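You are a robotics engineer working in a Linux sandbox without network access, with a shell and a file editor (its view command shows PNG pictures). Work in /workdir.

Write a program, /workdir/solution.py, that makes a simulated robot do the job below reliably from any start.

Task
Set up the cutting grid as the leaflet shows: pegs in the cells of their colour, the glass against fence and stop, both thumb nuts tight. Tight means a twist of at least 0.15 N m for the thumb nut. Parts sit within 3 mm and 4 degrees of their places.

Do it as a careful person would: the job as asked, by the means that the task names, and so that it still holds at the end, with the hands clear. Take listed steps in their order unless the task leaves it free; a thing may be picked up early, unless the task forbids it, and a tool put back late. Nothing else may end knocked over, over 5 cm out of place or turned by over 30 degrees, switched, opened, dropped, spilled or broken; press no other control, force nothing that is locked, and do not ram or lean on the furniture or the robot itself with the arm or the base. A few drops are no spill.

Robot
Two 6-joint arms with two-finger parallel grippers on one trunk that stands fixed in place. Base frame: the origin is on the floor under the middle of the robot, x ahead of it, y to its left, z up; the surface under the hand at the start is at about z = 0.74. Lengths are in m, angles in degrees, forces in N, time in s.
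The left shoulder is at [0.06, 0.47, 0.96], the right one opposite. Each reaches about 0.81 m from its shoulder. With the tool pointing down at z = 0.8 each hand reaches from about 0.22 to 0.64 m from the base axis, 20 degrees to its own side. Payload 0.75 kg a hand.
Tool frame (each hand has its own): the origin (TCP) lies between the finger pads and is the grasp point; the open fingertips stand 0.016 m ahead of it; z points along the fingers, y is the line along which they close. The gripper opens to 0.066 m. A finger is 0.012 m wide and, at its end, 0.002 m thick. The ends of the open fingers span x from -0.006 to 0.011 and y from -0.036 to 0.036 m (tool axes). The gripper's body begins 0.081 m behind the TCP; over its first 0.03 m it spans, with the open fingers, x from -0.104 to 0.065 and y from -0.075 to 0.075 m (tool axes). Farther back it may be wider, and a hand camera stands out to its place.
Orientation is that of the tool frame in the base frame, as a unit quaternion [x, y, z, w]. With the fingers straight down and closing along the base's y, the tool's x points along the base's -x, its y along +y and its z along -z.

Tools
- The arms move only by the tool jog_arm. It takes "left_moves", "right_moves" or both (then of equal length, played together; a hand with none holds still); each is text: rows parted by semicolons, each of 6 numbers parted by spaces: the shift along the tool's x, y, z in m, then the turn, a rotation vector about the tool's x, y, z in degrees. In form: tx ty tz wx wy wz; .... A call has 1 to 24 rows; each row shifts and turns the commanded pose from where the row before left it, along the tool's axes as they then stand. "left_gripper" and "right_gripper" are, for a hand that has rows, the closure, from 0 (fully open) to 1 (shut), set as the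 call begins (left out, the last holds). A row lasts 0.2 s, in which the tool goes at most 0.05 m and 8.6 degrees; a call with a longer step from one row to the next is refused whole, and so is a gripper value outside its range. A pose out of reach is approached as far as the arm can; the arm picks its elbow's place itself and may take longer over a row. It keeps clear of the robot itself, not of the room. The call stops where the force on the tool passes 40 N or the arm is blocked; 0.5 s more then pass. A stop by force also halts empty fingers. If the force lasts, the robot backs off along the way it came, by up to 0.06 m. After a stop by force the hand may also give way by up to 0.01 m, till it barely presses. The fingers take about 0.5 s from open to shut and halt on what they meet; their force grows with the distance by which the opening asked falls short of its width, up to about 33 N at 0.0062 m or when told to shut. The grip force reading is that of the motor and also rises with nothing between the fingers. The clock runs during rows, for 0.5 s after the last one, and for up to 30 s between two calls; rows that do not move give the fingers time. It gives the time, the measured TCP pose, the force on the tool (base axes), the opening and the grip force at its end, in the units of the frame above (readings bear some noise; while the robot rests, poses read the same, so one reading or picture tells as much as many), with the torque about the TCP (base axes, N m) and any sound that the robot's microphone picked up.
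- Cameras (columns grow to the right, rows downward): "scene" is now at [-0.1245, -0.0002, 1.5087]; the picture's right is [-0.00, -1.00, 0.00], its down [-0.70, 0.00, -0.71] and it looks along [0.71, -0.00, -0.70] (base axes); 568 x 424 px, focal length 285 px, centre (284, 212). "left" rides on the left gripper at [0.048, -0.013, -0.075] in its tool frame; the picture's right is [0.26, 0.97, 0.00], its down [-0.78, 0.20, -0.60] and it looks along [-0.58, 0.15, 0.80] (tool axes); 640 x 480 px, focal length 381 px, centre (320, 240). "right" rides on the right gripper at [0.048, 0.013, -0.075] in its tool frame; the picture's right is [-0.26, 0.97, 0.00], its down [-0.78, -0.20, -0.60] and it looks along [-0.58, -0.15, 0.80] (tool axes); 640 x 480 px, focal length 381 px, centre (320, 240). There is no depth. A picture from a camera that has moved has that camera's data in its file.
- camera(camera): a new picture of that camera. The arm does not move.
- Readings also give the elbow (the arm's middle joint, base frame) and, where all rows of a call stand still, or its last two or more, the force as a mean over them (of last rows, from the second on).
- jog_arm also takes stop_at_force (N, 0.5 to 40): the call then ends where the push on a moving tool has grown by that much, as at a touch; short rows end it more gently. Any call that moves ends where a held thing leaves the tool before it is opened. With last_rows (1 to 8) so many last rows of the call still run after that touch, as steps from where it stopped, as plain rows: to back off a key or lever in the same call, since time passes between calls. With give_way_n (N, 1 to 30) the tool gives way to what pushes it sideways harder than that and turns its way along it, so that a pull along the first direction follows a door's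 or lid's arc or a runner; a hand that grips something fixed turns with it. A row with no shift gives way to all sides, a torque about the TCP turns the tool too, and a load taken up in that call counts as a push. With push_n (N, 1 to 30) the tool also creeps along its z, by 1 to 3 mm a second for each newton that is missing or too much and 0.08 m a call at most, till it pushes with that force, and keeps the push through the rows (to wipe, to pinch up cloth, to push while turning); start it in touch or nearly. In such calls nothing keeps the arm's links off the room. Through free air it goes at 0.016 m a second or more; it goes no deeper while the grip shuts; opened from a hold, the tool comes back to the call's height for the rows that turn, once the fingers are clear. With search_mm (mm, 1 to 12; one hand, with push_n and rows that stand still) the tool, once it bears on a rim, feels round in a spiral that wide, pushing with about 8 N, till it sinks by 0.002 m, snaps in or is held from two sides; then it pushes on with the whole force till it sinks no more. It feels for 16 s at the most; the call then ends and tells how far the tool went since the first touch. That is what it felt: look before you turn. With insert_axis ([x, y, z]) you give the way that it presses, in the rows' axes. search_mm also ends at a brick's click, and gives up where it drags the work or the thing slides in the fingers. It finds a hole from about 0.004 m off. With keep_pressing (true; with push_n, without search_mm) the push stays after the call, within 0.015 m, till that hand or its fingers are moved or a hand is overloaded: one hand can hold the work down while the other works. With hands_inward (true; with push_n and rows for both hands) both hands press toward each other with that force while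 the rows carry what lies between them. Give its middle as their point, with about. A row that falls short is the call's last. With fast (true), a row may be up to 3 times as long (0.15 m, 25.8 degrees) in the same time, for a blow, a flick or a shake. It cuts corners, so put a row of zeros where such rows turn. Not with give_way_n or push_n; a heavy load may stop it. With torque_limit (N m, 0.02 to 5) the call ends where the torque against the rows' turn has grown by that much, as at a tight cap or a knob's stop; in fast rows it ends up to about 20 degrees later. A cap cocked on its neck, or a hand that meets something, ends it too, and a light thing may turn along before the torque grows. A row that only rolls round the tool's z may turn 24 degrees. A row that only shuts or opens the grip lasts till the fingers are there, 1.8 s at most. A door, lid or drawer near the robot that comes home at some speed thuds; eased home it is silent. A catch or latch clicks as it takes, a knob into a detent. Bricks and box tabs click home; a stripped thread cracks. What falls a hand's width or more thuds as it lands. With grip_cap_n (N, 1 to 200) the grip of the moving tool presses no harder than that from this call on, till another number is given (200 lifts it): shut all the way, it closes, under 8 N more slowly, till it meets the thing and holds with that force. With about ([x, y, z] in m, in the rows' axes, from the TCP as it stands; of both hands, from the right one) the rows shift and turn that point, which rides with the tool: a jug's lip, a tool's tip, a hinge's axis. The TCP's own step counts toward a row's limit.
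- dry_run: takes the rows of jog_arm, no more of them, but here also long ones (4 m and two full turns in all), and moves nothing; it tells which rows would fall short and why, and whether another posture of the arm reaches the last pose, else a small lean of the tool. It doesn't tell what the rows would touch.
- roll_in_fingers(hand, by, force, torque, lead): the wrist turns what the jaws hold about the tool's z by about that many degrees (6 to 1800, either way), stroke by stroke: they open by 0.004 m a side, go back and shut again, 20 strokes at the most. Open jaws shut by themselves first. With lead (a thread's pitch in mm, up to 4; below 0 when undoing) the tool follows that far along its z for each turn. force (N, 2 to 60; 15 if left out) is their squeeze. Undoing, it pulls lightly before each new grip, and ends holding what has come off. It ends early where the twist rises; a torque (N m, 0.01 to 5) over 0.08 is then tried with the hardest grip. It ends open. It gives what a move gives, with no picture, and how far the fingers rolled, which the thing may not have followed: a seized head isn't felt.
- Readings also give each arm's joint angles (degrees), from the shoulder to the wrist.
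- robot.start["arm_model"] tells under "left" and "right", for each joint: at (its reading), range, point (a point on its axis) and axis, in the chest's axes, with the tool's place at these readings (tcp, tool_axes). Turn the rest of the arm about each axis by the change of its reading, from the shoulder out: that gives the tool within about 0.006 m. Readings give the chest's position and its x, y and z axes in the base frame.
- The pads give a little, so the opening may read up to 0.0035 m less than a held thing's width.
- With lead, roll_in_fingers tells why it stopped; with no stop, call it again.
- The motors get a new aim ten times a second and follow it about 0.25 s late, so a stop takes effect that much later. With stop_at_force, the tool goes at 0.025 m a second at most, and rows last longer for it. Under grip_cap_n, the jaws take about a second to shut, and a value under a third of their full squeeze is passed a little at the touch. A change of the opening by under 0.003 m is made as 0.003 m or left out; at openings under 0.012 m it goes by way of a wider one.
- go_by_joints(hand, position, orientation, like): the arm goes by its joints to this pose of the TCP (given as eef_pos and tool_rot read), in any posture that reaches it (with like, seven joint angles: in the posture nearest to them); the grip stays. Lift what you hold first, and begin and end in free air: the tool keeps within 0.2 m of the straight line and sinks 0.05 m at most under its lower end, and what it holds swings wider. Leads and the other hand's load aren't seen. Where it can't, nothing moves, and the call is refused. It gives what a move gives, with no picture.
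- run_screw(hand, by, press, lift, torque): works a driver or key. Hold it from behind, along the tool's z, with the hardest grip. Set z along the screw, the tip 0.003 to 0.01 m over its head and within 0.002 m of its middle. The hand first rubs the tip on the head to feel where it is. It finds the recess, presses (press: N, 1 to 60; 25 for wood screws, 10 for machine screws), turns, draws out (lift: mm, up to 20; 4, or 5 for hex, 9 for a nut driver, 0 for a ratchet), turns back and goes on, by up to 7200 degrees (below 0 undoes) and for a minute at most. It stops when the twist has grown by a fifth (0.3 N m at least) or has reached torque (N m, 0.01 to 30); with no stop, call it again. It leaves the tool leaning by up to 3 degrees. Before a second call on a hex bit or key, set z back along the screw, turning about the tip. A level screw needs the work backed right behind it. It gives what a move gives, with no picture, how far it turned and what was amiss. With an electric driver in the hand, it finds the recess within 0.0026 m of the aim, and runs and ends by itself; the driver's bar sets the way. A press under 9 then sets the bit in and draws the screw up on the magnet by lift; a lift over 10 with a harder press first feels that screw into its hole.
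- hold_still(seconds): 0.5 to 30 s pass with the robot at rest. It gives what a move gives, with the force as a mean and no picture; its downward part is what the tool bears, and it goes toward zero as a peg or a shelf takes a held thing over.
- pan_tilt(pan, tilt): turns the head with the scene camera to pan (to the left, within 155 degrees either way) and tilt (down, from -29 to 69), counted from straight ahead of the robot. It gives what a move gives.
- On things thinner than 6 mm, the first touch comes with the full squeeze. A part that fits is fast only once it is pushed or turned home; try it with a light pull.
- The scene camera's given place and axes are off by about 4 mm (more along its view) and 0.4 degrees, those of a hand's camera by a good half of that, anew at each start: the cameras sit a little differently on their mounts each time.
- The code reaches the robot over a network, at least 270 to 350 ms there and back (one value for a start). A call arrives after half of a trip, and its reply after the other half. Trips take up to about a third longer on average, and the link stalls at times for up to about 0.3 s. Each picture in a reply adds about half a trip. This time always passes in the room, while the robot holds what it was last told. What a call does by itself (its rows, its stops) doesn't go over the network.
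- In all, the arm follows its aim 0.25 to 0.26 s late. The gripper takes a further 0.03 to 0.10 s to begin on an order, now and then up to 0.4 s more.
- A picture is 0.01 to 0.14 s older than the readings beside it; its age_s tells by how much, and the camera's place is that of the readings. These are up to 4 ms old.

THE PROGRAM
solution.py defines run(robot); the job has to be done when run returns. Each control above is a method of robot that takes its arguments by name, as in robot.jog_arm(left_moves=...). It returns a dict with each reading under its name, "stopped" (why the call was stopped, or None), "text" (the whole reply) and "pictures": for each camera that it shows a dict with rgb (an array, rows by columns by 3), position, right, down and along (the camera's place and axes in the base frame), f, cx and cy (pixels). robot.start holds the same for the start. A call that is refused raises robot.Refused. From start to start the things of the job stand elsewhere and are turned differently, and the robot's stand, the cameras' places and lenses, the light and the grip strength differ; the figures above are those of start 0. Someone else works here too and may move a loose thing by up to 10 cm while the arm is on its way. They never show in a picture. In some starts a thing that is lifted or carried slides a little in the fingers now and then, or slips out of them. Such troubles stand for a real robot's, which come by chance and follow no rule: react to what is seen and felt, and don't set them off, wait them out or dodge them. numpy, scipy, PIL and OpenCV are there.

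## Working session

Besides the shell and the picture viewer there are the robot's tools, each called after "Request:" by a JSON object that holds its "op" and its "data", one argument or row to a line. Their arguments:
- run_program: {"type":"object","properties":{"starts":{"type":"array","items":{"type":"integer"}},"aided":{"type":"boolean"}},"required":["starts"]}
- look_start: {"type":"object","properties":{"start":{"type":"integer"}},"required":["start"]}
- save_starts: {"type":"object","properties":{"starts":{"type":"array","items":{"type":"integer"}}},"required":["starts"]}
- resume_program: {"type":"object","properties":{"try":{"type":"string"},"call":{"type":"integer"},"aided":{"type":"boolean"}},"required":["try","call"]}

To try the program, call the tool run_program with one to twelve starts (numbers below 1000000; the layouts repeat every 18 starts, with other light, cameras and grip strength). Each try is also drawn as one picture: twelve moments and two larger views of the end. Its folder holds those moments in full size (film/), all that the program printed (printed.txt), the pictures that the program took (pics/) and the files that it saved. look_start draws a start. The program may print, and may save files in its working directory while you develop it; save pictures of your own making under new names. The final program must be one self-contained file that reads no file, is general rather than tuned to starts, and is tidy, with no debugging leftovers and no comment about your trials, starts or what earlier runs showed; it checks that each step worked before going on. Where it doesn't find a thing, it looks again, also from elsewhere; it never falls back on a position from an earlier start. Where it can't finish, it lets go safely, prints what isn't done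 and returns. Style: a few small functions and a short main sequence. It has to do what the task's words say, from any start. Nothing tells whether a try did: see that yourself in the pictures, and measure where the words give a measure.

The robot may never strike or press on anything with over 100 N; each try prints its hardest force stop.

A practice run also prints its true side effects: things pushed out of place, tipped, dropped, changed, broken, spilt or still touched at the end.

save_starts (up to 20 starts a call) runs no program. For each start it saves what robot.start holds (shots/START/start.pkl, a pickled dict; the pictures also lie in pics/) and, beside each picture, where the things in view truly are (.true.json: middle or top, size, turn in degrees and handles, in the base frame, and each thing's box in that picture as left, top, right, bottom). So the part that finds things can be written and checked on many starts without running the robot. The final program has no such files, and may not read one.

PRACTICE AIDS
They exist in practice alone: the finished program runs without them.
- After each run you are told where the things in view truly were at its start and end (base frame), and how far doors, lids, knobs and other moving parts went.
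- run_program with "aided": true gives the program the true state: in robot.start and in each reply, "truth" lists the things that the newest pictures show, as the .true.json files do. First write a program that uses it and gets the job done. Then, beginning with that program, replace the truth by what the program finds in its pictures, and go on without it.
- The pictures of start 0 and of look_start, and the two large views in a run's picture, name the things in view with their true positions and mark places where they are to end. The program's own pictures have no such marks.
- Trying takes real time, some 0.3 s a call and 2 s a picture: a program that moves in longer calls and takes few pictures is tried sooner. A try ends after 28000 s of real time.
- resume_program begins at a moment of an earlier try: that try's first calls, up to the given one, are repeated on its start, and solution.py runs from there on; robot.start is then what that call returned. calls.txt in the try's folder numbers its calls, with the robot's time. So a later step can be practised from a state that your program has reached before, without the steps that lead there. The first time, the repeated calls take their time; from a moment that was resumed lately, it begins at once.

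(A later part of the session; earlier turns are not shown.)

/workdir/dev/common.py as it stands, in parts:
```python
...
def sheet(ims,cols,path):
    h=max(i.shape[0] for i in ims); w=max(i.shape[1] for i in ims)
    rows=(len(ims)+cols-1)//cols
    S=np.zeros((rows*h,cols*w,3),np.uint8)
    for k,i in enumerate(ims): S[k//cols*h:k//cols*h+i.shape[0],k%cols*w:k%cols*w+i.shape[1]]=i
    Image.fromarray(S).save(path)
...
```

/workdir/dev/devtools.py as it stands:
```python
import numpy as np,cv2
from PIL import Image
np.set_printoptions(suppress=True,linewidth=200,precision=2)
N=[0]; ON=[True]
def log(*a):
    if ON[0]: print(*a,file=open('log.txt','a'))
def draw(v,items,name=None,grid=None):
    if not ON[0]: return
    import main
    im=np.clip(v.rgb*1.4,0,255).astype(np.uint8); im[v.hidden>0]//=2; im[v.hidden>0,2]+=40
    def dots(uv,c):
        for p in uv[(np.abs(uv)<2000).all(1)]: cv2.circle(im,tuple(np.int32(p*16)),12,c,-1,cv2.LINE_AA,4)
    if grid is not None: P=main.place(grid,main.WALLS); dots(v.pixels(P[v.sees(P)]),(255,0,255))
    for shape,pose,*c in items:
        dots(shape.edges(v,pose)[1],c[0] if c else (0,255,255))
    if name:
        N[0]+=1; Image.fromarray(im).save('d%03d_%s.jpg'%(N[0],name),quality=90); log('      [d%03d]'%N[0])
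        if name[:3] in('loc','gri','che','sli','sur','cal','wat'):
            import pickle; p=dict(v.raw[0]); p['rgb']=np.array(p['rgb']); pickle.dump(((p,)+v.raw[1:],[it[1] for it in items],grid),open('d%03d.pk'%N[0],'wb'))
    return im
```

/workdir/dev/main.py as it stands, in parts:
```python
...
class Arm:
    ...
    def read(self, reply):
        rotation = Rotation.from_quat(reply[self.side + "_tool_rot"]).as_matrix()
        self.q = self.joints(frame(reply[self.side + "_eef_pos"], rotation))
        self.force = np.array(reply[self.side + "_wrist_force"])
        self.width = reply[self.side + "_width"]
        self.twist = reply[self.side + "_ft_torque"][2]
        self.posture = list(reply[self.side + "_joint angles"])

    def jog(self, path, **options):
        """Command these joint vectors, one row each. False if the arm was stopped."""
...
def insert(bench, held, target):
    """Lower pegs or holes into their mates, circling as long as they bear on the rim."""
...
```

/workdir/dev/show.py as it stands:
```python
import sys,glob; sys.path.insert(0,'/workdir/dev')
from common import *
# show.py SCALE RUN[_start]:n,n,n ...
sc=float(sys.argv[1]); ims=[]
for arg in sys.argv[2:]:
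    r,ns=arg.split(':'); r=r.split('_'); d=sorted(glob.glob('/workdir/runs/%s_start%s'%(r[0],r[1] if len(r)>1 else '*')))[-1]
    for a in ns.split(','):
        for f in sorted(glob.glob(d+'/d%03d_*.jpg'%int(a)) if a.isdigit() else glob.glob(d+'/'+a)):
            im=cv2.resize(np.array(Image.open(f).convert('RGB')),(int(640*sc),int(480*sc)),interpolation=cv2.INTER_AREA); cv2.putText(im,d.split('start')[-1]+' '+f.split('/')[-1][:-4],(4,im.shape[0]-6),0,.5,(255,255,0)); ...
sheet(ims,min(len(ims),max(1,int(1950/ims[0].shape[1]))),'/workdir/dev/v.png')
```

```bash
cd /workdir/dev; ./lx 056 103 'stopped on its way' 22 22; ./lx 056 101 'stopped on its way' 14 6; grep -v "None \[\]$" ../runs/056_start103/jog.txt | grep -v " None " | cut -c1-400 | head; grep -v " None " ../runs/056_start101/jog.txt | grep -v torque_limit | cut -c1-400 | head -3
```

```text
   grid fit 181 181 misfit 0.0 [0.4 1.  1.4 0.1 0.1 0. ]
   press 6.2 [-9.3 -9.2  4.1]
   press 3.1 [-8.9 -8.9  4.1]
   press 1.5 [-9.2 -9.7  3.8]
   press 0.2 [-8.3 -9.1  3.8]
  in cell [-1.06  0.61  0.24 -0.22  0.32  0.  ] [-8.3 -9.1  3.8]
  slid 0.02 [-0.44  0.86  0.26  0.31  0.45 -0.51] [13.4 11.4 -8. ]
TRUTH grid(360 -97 -4) fence[-81 -46 -10 0] stop[-117 -0 -10 -0] foot[-0 -80 -10 0] foot[-1 81 -10 0] glass[-23 -11 0 0]
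  survey [ 1.75 -1.34  0.41]
  scene bar [(array([ 0.42, -0.4 ]), 1.73)]
  scene nut [(array([ 0.6 , -0.05]), 1.61), (array([ 0.57, -0.13]), 1.75)] [d074]
===== job bar right [ 0.42 -0.4 ] [ 0.36 -0.1 ]
   grid fit 494 494 misfit 0.0 [-0.9  0.2  0.2  0.   0.  -0.4] [d075]
  locate bar 0.97 0.99 [ 0.59  3.52  0.   -0.    0.   -0.05] [d076]
  grasp 0.2 along -0.0 pitch 0 [ 12.04  37.69 105.86  -0.    36.45  12.08] [ 50.78  50.31  75.22   0.01  54.46 -35.46] 0.102
  locate bar 1.0 1.0 [ 1.01 -0.29  0.   -0.   -0.   -0.  ] [d077]
   press 1.1 [ 1.4 -0.2  3.7]
   press 0.6 [2.1 0.4 5.1]
   press -0.7 [ 0.7 -0.1  3.7]
  at grasp [-1.52  0.22 -0.23 -0.06  0.22  0.26] [ 0.7 -0.1  3.7]
  gripped bar 0.0237 [ 0.    0.45  0.    0.06 -0.   -0.35] row 0.4048106538155712 [d078]
  in hand bar 0.0237 0.13
TROUBLE the right arm was stopped on its way 
TRUTH grid(360 -97 -4) fence[-81 -46 -10 0] stop[-117 -0 -10 -0] foot[-0 -80 -10 0] foot[-1 81 -10 0] glass[-23 -11 0 0] bar[29 -103 0 -21]
  survey [ 0.69 -1.49  0.77]
  scene bar [(array([ 0.4 , -0.18]), 0.47), (array([ 0.38, -0.25]), 1.52)]
  scene nut [(array([ 0.61, -0.05]), 1.65), (array([ 0.57, -0.13]), 1.75)] [d079]
===== job bar right [ 0.38 -0.25] [ 0.36 -0.1 ]
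   grid fit 479 507 misfit 0.0 [-0.   0.2 -0.2 -0.  -0.  -0. ] [d080]
  locate bar 0.33 0.63 [14.63 47.06  0.   -0.   -0.   -1.6 ] [d081]
  grasp 0.2 along -0.0 pitch 0 [ 38.83  45.43  90.06  -0.    44.51 -25.57] [ 50.8   50.35  75.18  -0.02  54.47 -35.38] 0.102
  locate bar 0.27 0.23 [ 1.74 16.05  0.    0.   -0.    1.78] [d082]
TROUBLE the bar is not where it was seen 
TRUTH grid(360 -97 -4) fence[-81 -46 -10 0] stop[-117 -0 -10 -0] foot[-0 -80 -10 0] foot[-1 81 -10 0] glass[-23 -11 0 0] bar[29 -103 0 -21]
  survey [ 2.73 -1.67  0.81]
  scene bar [(array([ 0.4 , -0.18]), 0.45), (array([ 0.38, -0.25]), 1.5)]
  scene nut [(array([ 0.61, -0.05]), 1.67), (array([ 0.57, -0.13]), 1.75)] [d083]
===== job bar right [ 0.38 -0.25] [ 0.36 -0.1 ]
   grid fit 495 520 misfit 0.0 [-0.  -0.2  0.1  0.   0.   0. ] [d084]
  locate bar 0.33 0.61 [16.05 47.21 -0.   -0.    0.   -1.59] [d085]
  grasp 0.2 along -0.0 pitch 0 [ 38.82  45.49  89.94  -0.    44.57 -25.59] [ 50.78  50.32  75.23   0.01  54.46 -35.43] 0.102
  locate bar 0.27 0.23 [ 1.4  16.36  0.    0.   -0.    1.73] [d086]
TROUBLE the bar is not where it was seen 
TRUTH grid(360 -97 -4) fence[-81 -46 -10 0] stop[-117 -0 -10 -0] foot[-0 -80 -10 0] foot[-1 81 -10 0] glass[-23 -11 0 0] bar[29 -103 0 -21]
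  survey [ 2.74 -1.46  0.79]
TRUTH grid(339 49 -88) fence[-82 -44 -10 0] stop[-117 1 -10 -0] foot[-0 81 -10 0] foot[-1 -81 -10 0]
  survey [1.68 1.28 0.08]
  scene glass [(array([0.57, 0.36]), 1.75)]
  scene bar [(array([ 0.68, -0.23]), 1.7)]
  scene nut [(array([ 0.58, -0.12]), 1.7), (array([ 0.52, -0.14]), 1.72)] [d052]
===== job glass left [0.57 0.36] [0.33 0.07]
   grid fit 706 706 misfit 0.0 [-0.1 -0.  -0.4  0.  -0.   0. ] [d053]
  locate glass 1.0 0.65 [-15.81  -3.23  18.     0.     0.     0.71] [d054]
  grasp 0.5 along -0.01 pitch 0 [-12.57  59.27  59.24  -0.    61.49  70.72] [-56.33  52.94  72.36   0.03  54.74  31.72] 0.065
  locate glass 1.0 1.0 [-13.54  -1.42  18.     0.     0.    -0.  ] [d055]
   press 0.2 [-4.1  1.1  4.2]
  at grasp [-1.61 -0.45  0.73 -0.25  0.28 -0.08] [-4.1  1.1  4.2]
  gripped glass 0.0492 [ 0.   -0.93  0.    0.17 -0.    0.1 ] row -0.25920163854413736 [d056]
  in hand glass 0.0492 -0.07
TROUBLE the left arm was stopped on its way 
TRUTH grid(339 49 -88) fence[-82 -44 -10 0] stop[-117 1 -10 -0] foot[-0 81 -10 0] foot[-1 -81 -10 0] glass[-121 90 0 2]
  survey [ 1.76  1.31 -0.93]
  scene glass [(array([0.42, 0.17]), 0.66)]
  scene bar [(array([ 0.68, -0.23]), 1.7)]
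  scene nut [(array([ 0.58, -0.12]), 1.7), (array([ 0.52, -0.14]), 1.74)] [d057]
===== job glass left [0.42 0.17] [0.33 0.07]
right 17 aim [ 50.07  44.03  72.14   1.74  64.72 -33.61] lag [  5.72   5.68 -11.38   0.07   5.23 -11.18] [ 374.2 -155.8  842.4] [0.6 1.  0.4] 0.01 0.0 {} stopped in row 13 (right hand): the held thing left the tool; the commanded pose is now the measured one ['stopped in row 13 (right hand): the held thing left the tool; the commanded pose is now the measured one']
left 16 aim [-56.19  43.09  70.27  -0.29  62.7   32.98] lag [-10.1    1.03  -6.25  -0.04   1.52  -8.95] [386.5 129.9 843.8] [-0.2 -0.6  0. ] 0.0 0.0 {} stopped in row 12 (left hand): the held thing left the tool; the commanded pose is now the measured one ['stopped in row 12 (left hand): the held thing left the tool; the commanded pose is now the measured one']
```

```bash
cd /workdir/dev; python show.py 1 056_103:79,81,82 
```

```text
(no output)
```

View /workdir/dev/v.png

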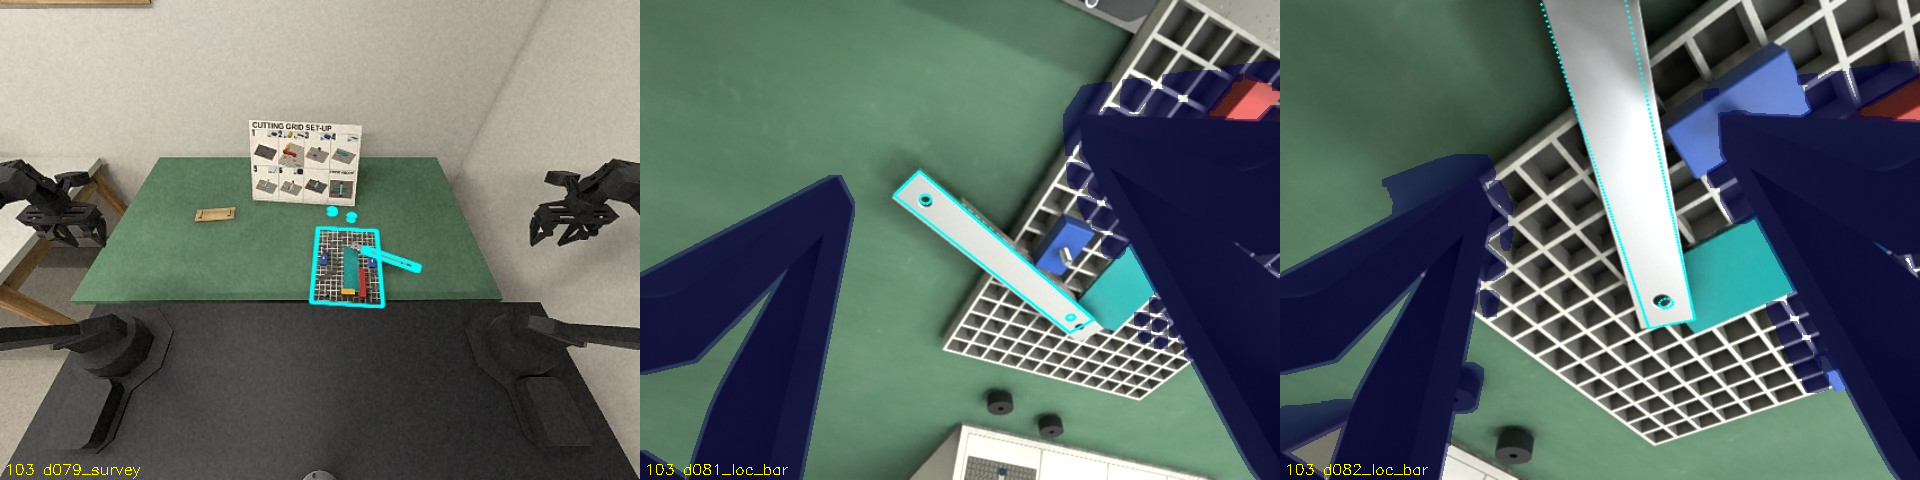

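```bash
cd /workdir/dev; cat src/e_parts.py | head -104; sed -n 30,87p src/a_base.py
```

```text
# ---------------------------------------------------------------- the parts

def box(length, width, low, high, x=0):
    return np.array([(1, 1), (-1, 1), (-1, -1), (1, -1)]) * [length / 2, width / 2] + [x, 0], low, high


def disc(diameter, low, high, x=0):
    angles = (np.arange(12) + 0.5) * 30 * DEG
    return np.c_[np.cos(angles), np.sin(angles)] * diameter / 2 + [x, 0], low, high


class Shape:
    """Upright prisms in mm, the origin under their middle: their edges, and what else they hide."""

    def __init__(self, colour, prisms, holes=(), extras=(), rounding=0.8):
        self.colour, self.rounding = colour, rounding * MM
        self.solids = [np.array([(*p, z) for p in ring for z in (low, high)]) * MM
                       for ring, low, high in (*prisms, *extras)]
        self.size = np.ptp(np.concatenate(self.solids), axis=0)
        self.body = Shape(colour, prisms[:1], extras=extras) if len(prisms) > 1 else self   # without the pegs
        rows = []
        for k, (ring, low, high) in enumerate([*prisms, *((ring[::-1], low, high) for ring, low, high in holes)]):
            ring = np.c_[ring, np.zeros(len(ring))]
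            sides = np.cross(np.roll(ring, -1, 0) - ring, UP)
            sides /= norm(sides)[:, None]
            for a, b, side, before in zip(ring, np.roll(ring, -1, 0), sides, np.roll(sides, 1, 0)):
                for p, q, other in ((a + high * UP, b + high * UP, UP), (a + low * UP, b + low * UP, -UP),
                                    (a + low * UP, a + high * UP, before)):
                    count = int(norm(q - p) / 1.5 + 0.5)
                    rows += [(*(p + (q - p) * (n + 0.5) / count) * MM, *side, *other, high - low < 1, k >= len(prisms))
                             for n in range(count)]
        rows = np.array(rows)
        self.points, self.faces = rows[:, :3], rows[:, 3:9].reshape(-1, 2, 3)
        self.flat, self.hole = rows[:, 9] > 0, rows[:, 10] > 0

    def edges(self, view, pose):
        """The outline: model points, their pixels, normals pointing off the part, and rates.

        Edges of faces that are seen nearly edge-on are left out: such faces mirror the room.
        """
        sight = place(inverse(pose), view.camera[:3, 3]) - self.points
        facing = np.einsum("nkd,nd->nk", self.faces, sight) / norm(sight)[:, None]
        normals, rates = view.rates(pose, self.points, np.cross(self.faces[:, 0], self.faces[:, 1]))
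        outward = np.sign(np.sum(rates[:, :3] * self.faces[np.arange(len(facing)), facing.argmin(1)], 1))[:, None]
        normals, rates, uv = normals * outward, rates * outward, view.pixels(place(pose, self.points))
        covered = pick(view.cover([place(pose, solid) for solid in self.solids]), uv + 2.5 * normals, 0) > 0
        rim = (facing.max(1) > GRAZING) & ((facing.min(1) < 0) | self.flat) & (self.hole | ~covered)
        keep = rim & (sight @ pose[:3, :3].T @ view.camera[:3, 2] < -0.02)
        inset = self.rounding * (np.abs(facing).sum(1) / np.maximum(norm(facing), 1e-6) - 1) * norm(rates[:, :3])
        return self.points[keep], (uv - normals * inset[:, None])[keep], normals[keep], rates[keep]


GRAZING = 0.25
PEG = 15.2
SHAPES = {
    "stop": Shape("yellow", [box(40, 18, 10, 26), box(PEG, PEG, 1, 10, -9), box(PEG, PEG, 1, 10, 9)]),
    "fence": Shape("red", [box(100, 18, 10, 24), box(PEG, PEG, 1, 10, -36), box(PEG, PEG, 1, 10, 36)]),
    "foot": Shape("blue", [box(40, 22, 10, 22), box(PEG, PEG, 1, 10, -9), box(PEG, PEG, 1, 10, 9)], extras=[disc(6, 22, 35)]),
    "glass": Shape("teal", [box(170, 50, 0, 3)], rounding=0),
    "bar": Shape("grey", [box(194, 24, 13.9, 14)], holes=[disc(7, 13.9, 14, -81), disc(7, 13.9, 14, 81)], rounding=0),
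    "nut": Shape("grey", [disc(28, 4, 16)], holes=[disc(6.5, 15.9, 16)]),
}


def search(view, shape, like, poses, shifts, margin=2 * MM):
    """Of these poses, each with these shifts, the one whose outline best parts like from unlike."""
    best, found = -1, poses[0]
    for pose in poses:
        points, _, normals, rates = shape.edges(view, pose)
        chosen = slice(None, None, max(len(points) // 60, 1) if len(shifts) > 100 else 1)
        uv = view.pixels(place(pose, points[chosen]) + shifts[:, None])
        across = normals[chosen] * np.maximum(margin * norm(rates[chosen, :3]), 1)[:, None]
        seen = view.clear(uv)
        contrast = pick(like, uv - across) - pick(like, uv + across)
        scores = np.sum(contrast * seen, 1) / np.maximum(seen.sum(1), 0.5 * len(across) + 1)
        if scores.max() > best:
            best, found = scores.max(), shifted(pose, shifts[scores.argmax()])
    return found, best


def find_edges(view, colour, uv, normals, reach):
    """For each pixel: how far along its normal the colour ends, and whether it does so there."""
    like, offsets, ahead = view.like(colour), np.arange(-reach, reach + 0.1, 0.5), normals[:, None]
    uv = uv[:, None] + ahead * offsets[:, None]
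    inner, outer = pick(view.rgb, uv - ahead), pick(view.rgb, uv + ahead)
    strength = (norm(inner - outer) / (norm(inner + outer) + 60) * pick(like, uv - 3 * ahead)
                * (1 - 0.8 * pick(like, uv + 3 * ahead)))
    shifts, strength = peak(strength, offsets)
    return shifts, strength > 0.012


def refine(view, shape, guess):
    """Fit the outline of an upright part at the height of the guess; also the share that fits."""
    pose, stiffness = guess, np.array([1e5, 1e5, 4e10, 1e8, 1e8, 4])
    for reach in (10, 10, 7, 5, 3, 3, 2, 2):
        _, uv, normals, rates = shape.edges(view, pose)
        shifts, found = find_edges(view, shape.colour, uv, normals, reach)
        found &= view.clear(uv + normals * shifts[:, None])
        step = robust_step(rates, shifts, found, reach / 1.5, stiffness, gap(inverse(pose) @ guess, np.eye(4)))
        pose = pose @ nudge(step)
    seen = view.clear(uv)
    return pose, np.sum(seen & found & (np.abs(shifts - rates @ step) < 1.2)) / max(seen.sum(), 25)


    return pose


def spin(axis, angle):
    """Rotation matrix about axis 0, 1 or 2."""
    c, s, i, j = np.cos(angle), np.sin(angle), (axis + 1) % 3, (axis + 2) % 3
    matrix = np.eye(3)
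    matrix[i, i], matrix[i, j], matrix[j, i], matrix[j, j] = c, -s, s, c
    return matrix


def flat(x, y, z, yaw=0.0):
    return frame((x, y, z), spin(2, yaw))


def nudge(step):
    """Pose from a shift and a rotation vector."""
    return frame(step[:3], cv2.Rodrigues(np.array(step[3:], float))[0])


def inverse(pose):
    return frame(-pose[:3, :3].T @ pose[:3, 3], pose[:3, :3].T)


def gap(a, b):
    """Shift and rotation vector that lead from pose b to pose a, in base axes."""
    return np.r_[a[:3, 3] - b[:3, 3], Rotation.from_matrix(a[:3, :3] @ b[:3, :3].T).as_rotvec()]


def place(pose, points):
    return np.asarray(points) @ pose[:3, :3].T + pose[:3, 3]


def shifted(pose, shift):
    return frame(pose[:3, 3] + shift, pose[:3, :3])


def yaw_of(pose):
    return np.arctan2(pose[1, 0], pose[0, 0])


def wrap(angle, period=2 * np.pi):
    return (angle + period / 2) % period - period / 2


def norm(vector):
    return np.linalg.norm(vector, axis=-1)


def pointing(heading, pitch=0.0):
    """Tool orientation: camera facing the heading, fingers leaning that way by pitch."""
    return spin(2, heading) @ spin(1, np.pi - pitch)


def corners(low, high):
    return np.array(list(itertools.product(*zip(low, high))), float)
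```

```bash
cd /workdir/runs; cat > /tmp/drops.py <<'E'
import glob,re,os
tot=0
for d in sorted(glob.glob('/workdir/runs/0*_start*')):
    if not os.path.exists(d+'/log.txt') or not os.path.exists(d+'/jog.txt'): continue
    n=open(d+'/jog.txt').read().count("the held thing left the tool")//2
    L=open(d+'/log.txt').read().split('\n')
    full=any('job nut' in l for l in L); tot+=full
    if not n: continue
    J=[l for l in open(d+'/jog.txt') if 'held thing left' in l]
    k=0
    for i,l in enumerate(L):
        if 'stopped on its way' in l and 'TROUBLE' in l:
            g=[x for x in L[:i] if 'gripped' in x][-1:] ; t=[x for x in L[i:] if x.startswith('TRUTH')][:1]
            print(os.path.basename(d),n,g[0].split()[1] if g else None, re.findall(r'\] \[([^\]]*)\] \[',J[min(k,len(J)-1)])[:1], t[0][-70:] if t else None); k+=1
    if k==0: print(os.path.basename(d),n,'(no trouble)', J[0][:140])
print(tot)
E
python /tmp/drops.py; cat /workdir/dev/dbg.py
```

```text
032_start4 1 (no trouble) right 6 aim [  62.8    45.95   79.19   -2.34   49.81 -120.  ] lag [ 0.58  0.03 -0.7   0.31  0.67 -0.64] [290.9 -64.  799. ] [-1.8 -5.3 -1. ]
052_start45 3 glass ['447.7 352.2 840.2']  -81 -10 0] glass[-50 51 0 -11] TILT glass 14 at [0.511, 0.261, 0.763]
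052_start45 3 glass ['495.5 228.5 830.8'] -0 81 -10 0] foot[-0 -80 -10 0] TILT glass 180 at [0.265, 0.51, 0.741]
053_start51 1 (no trouble) right 8 aim [40.89 63.57 40.23  2.16 74.19 38.94] lag [ 0.05 -2.95 -0.99  0.09  0.45 -0.15] [483.8 -94.  788.8] [-9.1 -7.6  0.2] 0.03 0.0 {}
053_start55 1 (no trouble) left 7 aim [-55.91  61.04  42.86  -2.25  74.32 -65.72] lag [-0.05 -2.76 -0.96 -0.11  0.67  0.19] [367.9   1.1 801.9] [  7.2 -11.    0.5] -0.
053_start68 1 bar [' 407.  -387.   839.8'] -118 -0 -10 0] foot[-1 -81 -10 0] foot[-1 81 -10 0] glass[-23 -10 0 0]
054_start45 1 (no trouble) right 7 aim [ 53.12  36.48  94.45  -1.5   45.41 -36.7 ] lag [-0.08 -2.56 -0.38 -0.21  0.07  0.17] [ 306.7 -146.7  790.7] [-1.3 -1.9 -1. ] 0.
054_start55 1 (no trouble) left 7 aim [-8.43 50.63 63.02 -2.11 64.39 77.72] lag [ 0.12 -2.95 -1.29 -0.08  1.47  0.27] [566.4 387.  799.1] [ 1.6 -0.1  0. ] 0.0 0.0 {} s
056_start101 1 glass ['386.5 129.9 843.8'] -117 1 -10 -0] foot[-0 81 -10 0] foot[-1 -81 -10 0] glass[-121 90 0 2]
056_start103 1 bar [' 374.2 -155.8  842.4'] [-0 -80 -10 0] foot[-1 81 -10 0] glass[-23 -11 0 0] bar[29 -103 0 -21]
41
"""dev helpers: keep every view, draw fits"""
import sys,pickle,os; sys.path.insert(0,'/workdir/dev')
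import main
from main import *
from PIL import Image
np.set_printoptions(suppress=True,linewidth=200,precision=2)
U=np.array([MM]*3+[DEG]*3)
NAME={'squaring fence':'fence','glass stop':'stop','bar foot':'foot','long teal glass strip':'glass','guide bar':'bar','thumb nut':'nut','waffle cutting grid':'grid','strip rest':'rest','cutting grid leaflet':'leaflet'}
def tpose(t):
    k=NAME[t['name']]
    return k,flat(*t['centre'][:2],t['foot_top_z'][k=='grid'],(t['yaw']+(90 if k in('stop','bar') else 0))*DEG)
N=[0]
def draw(v,items,name=None,grid=None):
    im=np.clip(v.rgb*1.4,0,255).astype(np.uint8); im[v.hidden>0]//=2; im[v.hidden>0,2]+=40
    def dots(uv,c):
        for p in uv[(np.abs(uv)<2000).all(1)]: cv2.circle(im,tuple(np.int32(p*16)),12,c,-1,cv2.LINE_AA,4)
    if grid is not None: P=place(grid,WALLS); dots(v.pixels(P[v.sees(P)]),(255,0,255))
    for shape,pose,*c in items:
        pts,n,r,rim=shape.edges(v,pose); dots(v.pixels(place(pose,pts)),c[0] if c else (0,255,255))
    if name:
        N[0]+=1; Image.fromarray(im).save('d%03d_%s.jpg'%(N[0],name),quality=90)
    return im
def savecal(arms,grid,path): pickle.dump(([(a.offsets,a.mount,a.play) for a in arms],grid),open(path,'wb'))
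def loadcal(arms,path):
    c,grid=pickle.load(open(path,'rb'))
    for a,x in zip(arms,c): a.offsets,a.mount,a.play=x
    return grid
from devtools import log
LAST=[None]
def report(reply):
    if 'truth' not in reply: return
    TT=[t for t in reply['truth'] if t['name'] in NAME]; T=[tpose(t) for t in TT]; g=[p for k,p in T if k=='grid']
    if not g: return
    out=[]
    for (k,p),t in zip(T,TT):
        r=inverse(g[0])@p
        if k=='grid': out.append('grid(%.0f %.0f %.0f)'%(p[0,3]/MM,p[1,3]/MM,yaw_of(p)/DEG))
        elif k not in('leaflet',) and (abs(r[:2,3])<GRID_HALF).all(): out.append('%s[%.0f %.0f %.0f %.0f]'%(k,*r[:3,3]/MM,wrap(yaw_of(r),np.pi/2)/DEG))
        if t['tilt']>2 and k!='leaflet': out.append('TILT %s %s at %s'%(k,t['tilt'],t['centre']))
    log('TRUTH',*out)
def save(bench,stage):
    r=bench.robot; bench.robot=None
    for a in bench.arms: a.robot=None
    pickle.dump(bench,open('%s.pkl'%stage[0].split()[0],'wb')); bench.robot=r
    for a in bench.arms: a.robot=r
    log('SAVED',stage,'t',r.hold_still(seconds=.5)['t'])
def load(robot,name):
    s=pickle.load(open(name,'rb')); s.robot=robot
    for a in s.arms: a.robot=robot
    return s
```

```bash
cd /workdir/dev; cat > /tmp/q.py <<'E'
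import sys,glob; sys.path.insert(0,'/workdir/dev')
from common import *
ims=[]
for s in (104,108,109):
    F=sorted(glob.glob(f'/workdir/runs/055_start{s}/pics/*_scene.png'),key=lambda f:int(f.split('/')[-1].split('_')[0]))
    print(s,[f.split('/')[-1].split('_')[0] for f in F])
    for f in F[2:18]:
        im=np.array(Image.open(f).convert('RGB'))[130:290,130:400]
        im=cv2.resize(im,(240,142),interpolation=cv2.INTER_AREA); cv2.putText(im,str(s)+' '+f.split('/')[-1][:4],(2,12),0,.4,(255,255,0)); ims.append(im)
sheet(ims,8,'/workdir/dev/v.png')
E
python /tmp/q.py
```

```text
104 ['000', '010', '068', '106', '148', '199', '242', '265', '311', '350', '394', '419', '465', '475', '508', '532', '566', '603', '641', '688', '729', '752', '887']
108 ['000', '009', '070', '117', '158', '186', '237', '261', '309', '323', '361', '403', '450', '473', '523', '654', '693']
109 ['000', '010', '067', '106', '150', '191', '238', '262', '302', '339', '384', '419', '468', '502', '536', '580', '604', '647', '669', '693', '737', '759', '806', '971', '1004']
```

View /workdir/dev/v.png

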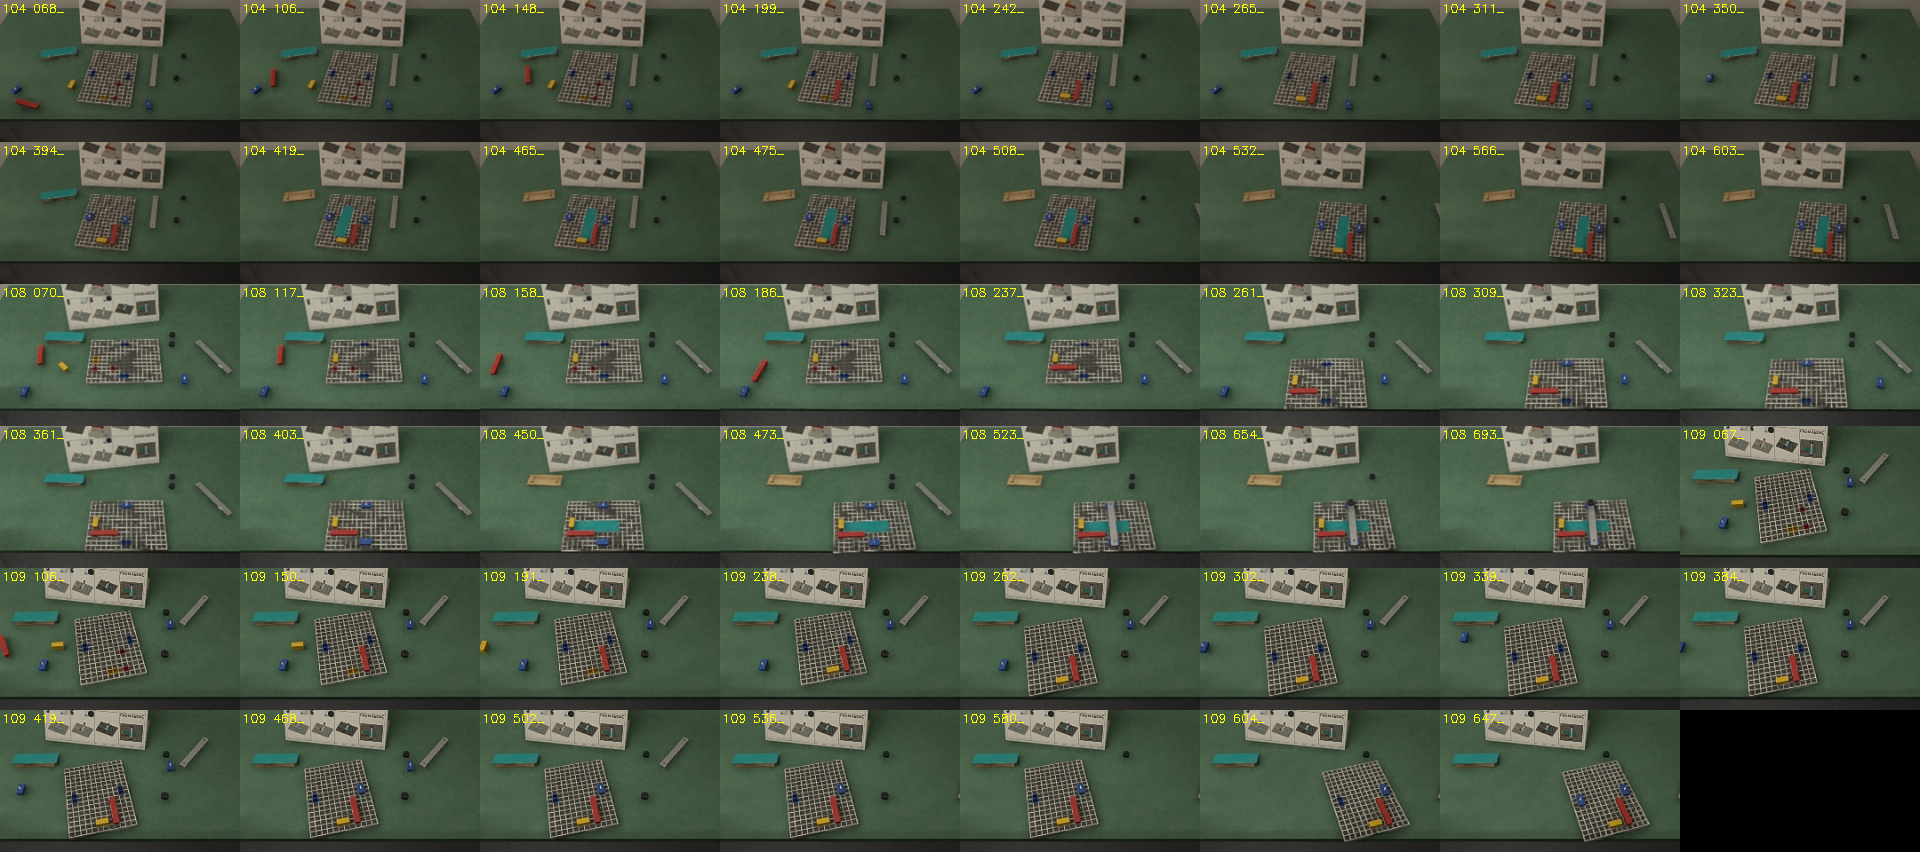

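```bash
cd /workdir/dev; cat > /tmp/q.py <<'E'
import sys,glob; sys.path.insert(0,'/workdir/dev')
from common import *
ims=[]
for f in sorted(glob.glob('/workdir/runs/05[46]_start*/d*_slid_*.jpg')):
    im=np.array(Image.open(f).convert('RGB'))[60:420,170:470]
    im=cv2.resize(im,(215,258),interpolation=cv2.INTER_AREA); cv2.putText(im,f.split('/')[-2].replace('_start','_')+' '+f.split('/')[-1][:4],(2,12),0,.45,(255,255,0)); ims.append(im)
print(len(ims)); sheet(ims[:36],9,'/workdir/dev/v.png')
E
python /tmp/q.py; grep -h -B3 'TROUBLE.*slipped' ../runs/056_*/log.txt | grep -E 'in hand|hole' | tr '\n' ';'
```

```text
32
  in hand fence 0.0167 -0.31;  in hand fence 0.0167 nan;  in hand fence 0.0169 -0.08;  in hand fence 0.0167 nan;  in hand foot 0.0207 -0.01;  in hand foot 0.0207 -4.66;  in hand foot 0.0209 nan;  in hand foot 0.0209 -0.81;  in hand foot 0.0209 -5.38;  in hand foot 0.0211 -0.01;  in hand foot 0.0209 -4.27;  in hand foot 0.0208 0.07;  in hand foot 0.0208 nan;  in hand foot 0.0209 0.08;  in hand foot 0.0209 nan;  in hand foot 0.0209 -0.39;  in hand foot 0.0209 -4.25;  in hand foot 0.0209 -0.39;  in hand foot 0.0209 -5.79;  in hand foot 0.0207 -0.98;  in hand foot 0.0207 -5.06;  in hand foot 0.0207 -1.06;  in hand foot 0.0207 -5.39;  in hand foot 0.0207 0.09;  in hand foot 0.0207 -4.49;  in hand bar 0.0237 -0.15;  in hand bar 0.0233 nan;  in hand bar 0.0237 -0.28;  in hand bar 0.0233 nan;  in hand bar 0.0233 nan;
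```

View /workdir/dev/v.png

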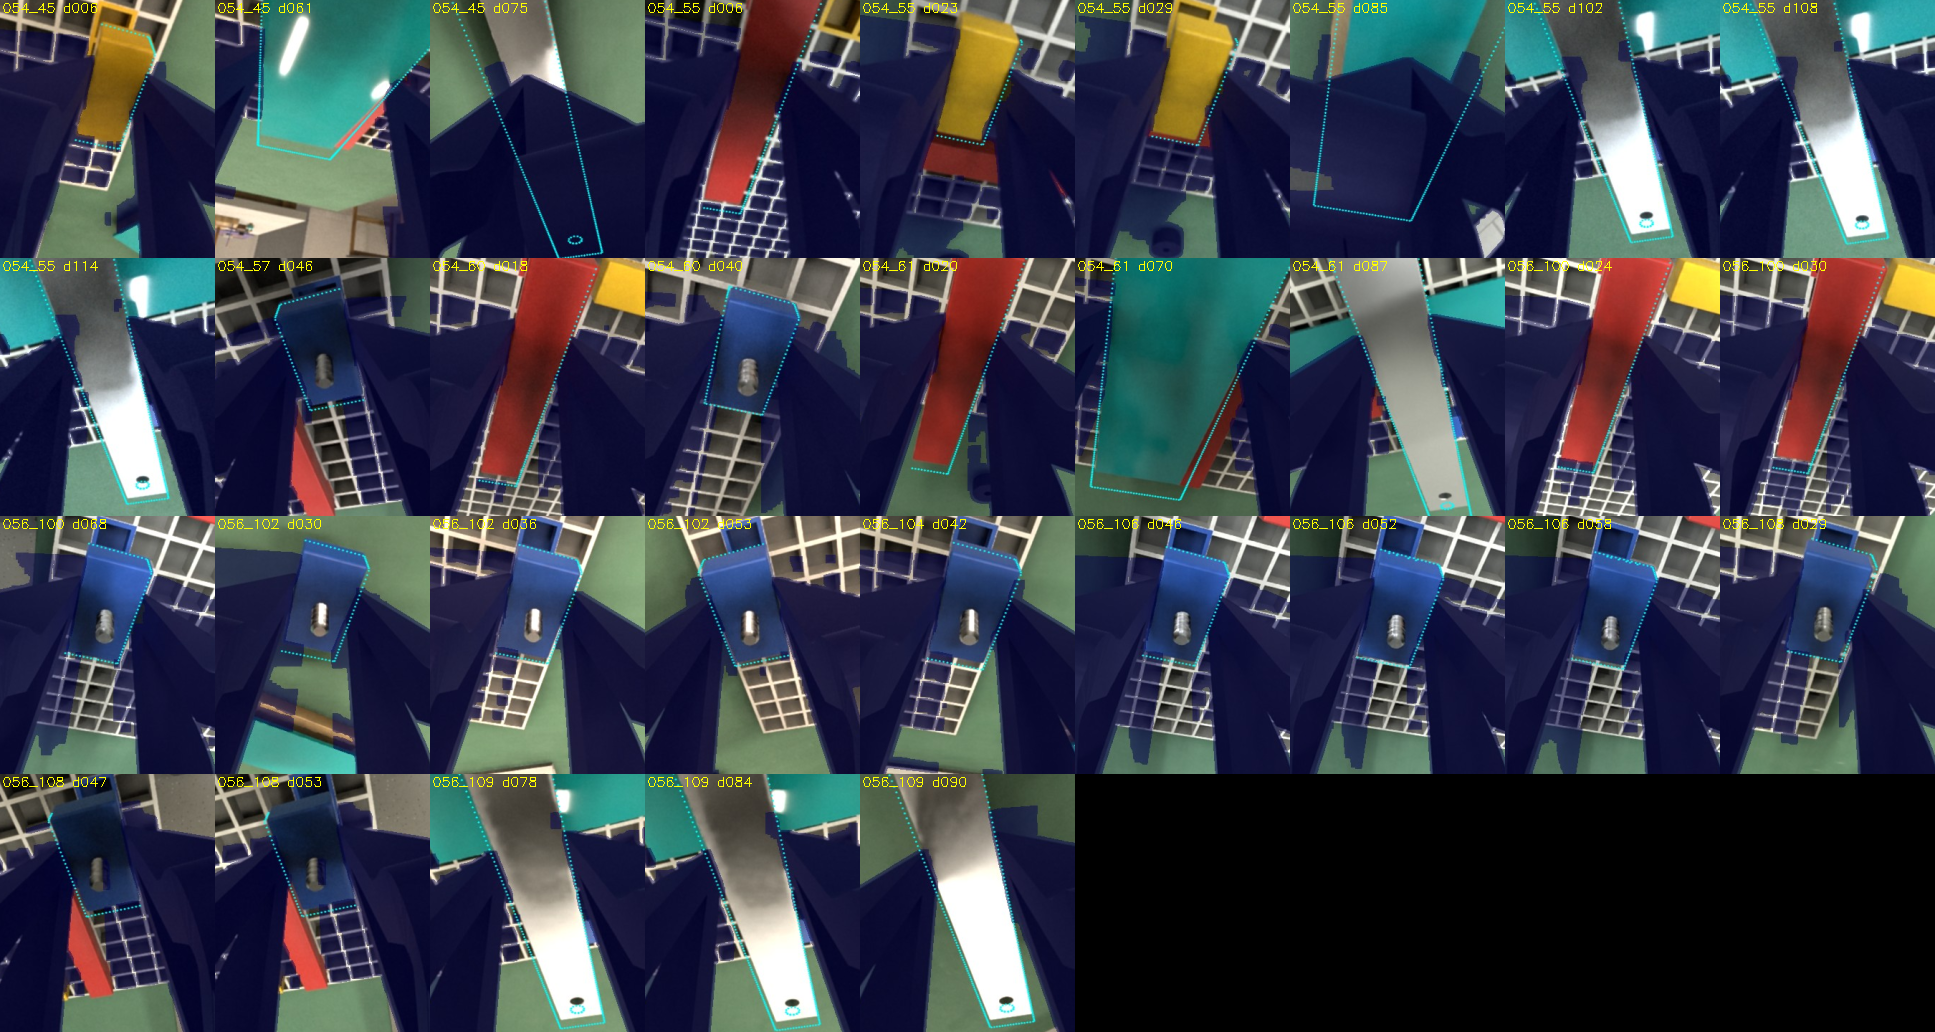

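```bash
cd /workdir/dev; cat devtools.py stub.py build.sh; sed -n 1,30p t30.py; ls ../runs/056_start103 | head -20; sed -n 1,22p src/d_grid.py; sed -n 1,8p src/f_cal.py; df -h /workdir | tail -1
```

```text
import numpy as np,cv2
from PIL import Image
np.set_printoptions(suppress=True,linewidth=200,precision=2)
N=[0]; ON=[True]
def log(*a):
    if ON[0]: print(*a,file=open('log.txt','a'))
def draw(v,items,name=None,grid=None):
    if not ON[0]: return
    import main
    im=np.clip(v.rgb*1.4,0,255).astype(np.uint8); im[v.hidden>0]//=2; im[v.hidden>0,2]+=40
    def dots(uv,c):
        for p in uv[(np.abs(uv)<2000).all(1)]: cv2.circle(im,tuple(np.int32(p*16)),12,c,-1,cv2.LINE_AA,4)
    if grid is not None: P=main.place(grid,main.WALLS); dots(v.pixels(P[v.sees(P)]),(255,0,255))
    for shape,pose,*c in items:
        dots(shape.edges(v,pose)[1],c[0] if c else (0,255,255))
    if name:
        N[0]+=1; Image.fromarray(im).save('d%03d_%s.jpg'%(N[0],name),quality=90); log('      [d%03d]'%N[0])
        if name[:3] in('loc','gri','che','sli','sur','cal','wat'):
            import pickle; p=dict(v.raw[0]); p['rgb']=np.array(p['rgb']); pickle.dump(((p,)+v.raw[1:],[it[1] for it in items],grid),open('d%03d.pk'%N[0],'wb'))
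    return im
import sys; sys.path.insert(0,'/workdir/dev')
from main import run
#!/bin/bash
# builds dev/main.py (with #DEV lines); "final" also writes a clean /workdir/solution.py
cd /workdir/dev; cat src/*.py > main.py
if [ "$1" = final ]; then grep -v '#DEV$' main.py > /workdir/solution.py; fi
import sys,pickle,glob; sys.path.insert(0,'/workdir/dev')
from main import *
import devtools; devtools.ON[0]=False
np.set_printoptions(suppress=True,precision=2,linewidth=200)
def load(f):
    raw,poses,grid=pickle.load(open(f,'rb')); return View(*raw),poses,grid
if __name__=='__main__':
  G=flat(.386,.072,DECK,-6*DEG)
  for n in (1,2,3):
    v,_,_=load('/workdir/runs/052_start51/d%03d.pk'%n)
    import main
    old=main.match_cells
    def mc(view,pose,clear,most):
        r=old(view,pose,clear,most); pose=r[0]
        for c in MARKED:
            for ij in MARKED[c]:
                p=place(pose,cell(*ij))[None]
                print(c,ij,clear(p),view.sample(view.rgb,p),view.sample(view.light,p),view.sample(view.like(c),p),{k:round(float(view.sample(u,p)[0]),2) for k,u in view.unlike.items() if view.sample(u,p)[0]<.6})
        print(r[1]); return r
    main.match_cells=mc; fit_grid(v,G,cells=3); main.match_cells=old
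bar.pkl
calls.txt
d001.pk
d001_survey.jpg
d002.pk
d002_grid.jpg
d003.pk
d003_loc_fence.jpg
d004.pk
d004_loc_fence.jpg
d005.pk
d005_grip_fence.jpg
d006.pk
d006_watch_fence.jpg
d007.pk
d007_watch_fence.jpg
d008.pk
d008_watch_fence.jpg
d009.pk
d009_watch_fence.jpg
# ---------------------------------------------------------------- the grid

PITCH, WALL, COLUMNS, ROWS = 0.018, 0.002, 16, 12
DECK = TABLE + 0.016                                     # the grid's frame lies on its top
GRID_HALF = np.array([COLUMNS, ROWS]) * PITCH / 2 + WALL / 2
MARKED = {"red": [(1, 3), (5, 3)], "yellow": [(1, 5), (1, 6)], "blue": [(7, 1), (8, 1), (7, 10), (8, 10)]}


def cell(i, j):
    return np.stack(np.broadcast_arrays((i - (COLUMNS - 1) / 2) * PITCH, (j - (ROWS - 1) / 2) * PITCH, 0.0), -1)


def wall_points():
    """Points on the middle of the walls' tops, with the direction of their wall."""
    rows = [(*cell(i + a, j + b), *direction)
            for along in (-0.22, 0, 0.22)
            for a, b, direction in ((-0.5, along, (0, 1, 0)), (along, -0.5, (1, 0, 0)))
            for i in range(COLUMNS + direction[1]) for j in range(ROWS + direction[0])]
    return np.array(rows)[:, :3], np.array(rows)[:, 3:]


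WALLS, WALL_WAYS = wall_points()
# ---------------------------------------------------------------- calibration

TRAVEL = TABLE + 0.10                                    # TCP height between places


def solve_calibration(arms, shots, grid):
    """Joint offsets, camera mounts and grid pose that explain the shots; also the worst miss."""
    spread = np.r_[np.tile(np.r_[[3 * DEG] * 6, 2 * MM, 2 * MM, 4 * MM, [0.3 * DEG] * 3], 2), 0.02, 0.02, 0.1]
/dev/vda        252G   13G   70G  15% /
```

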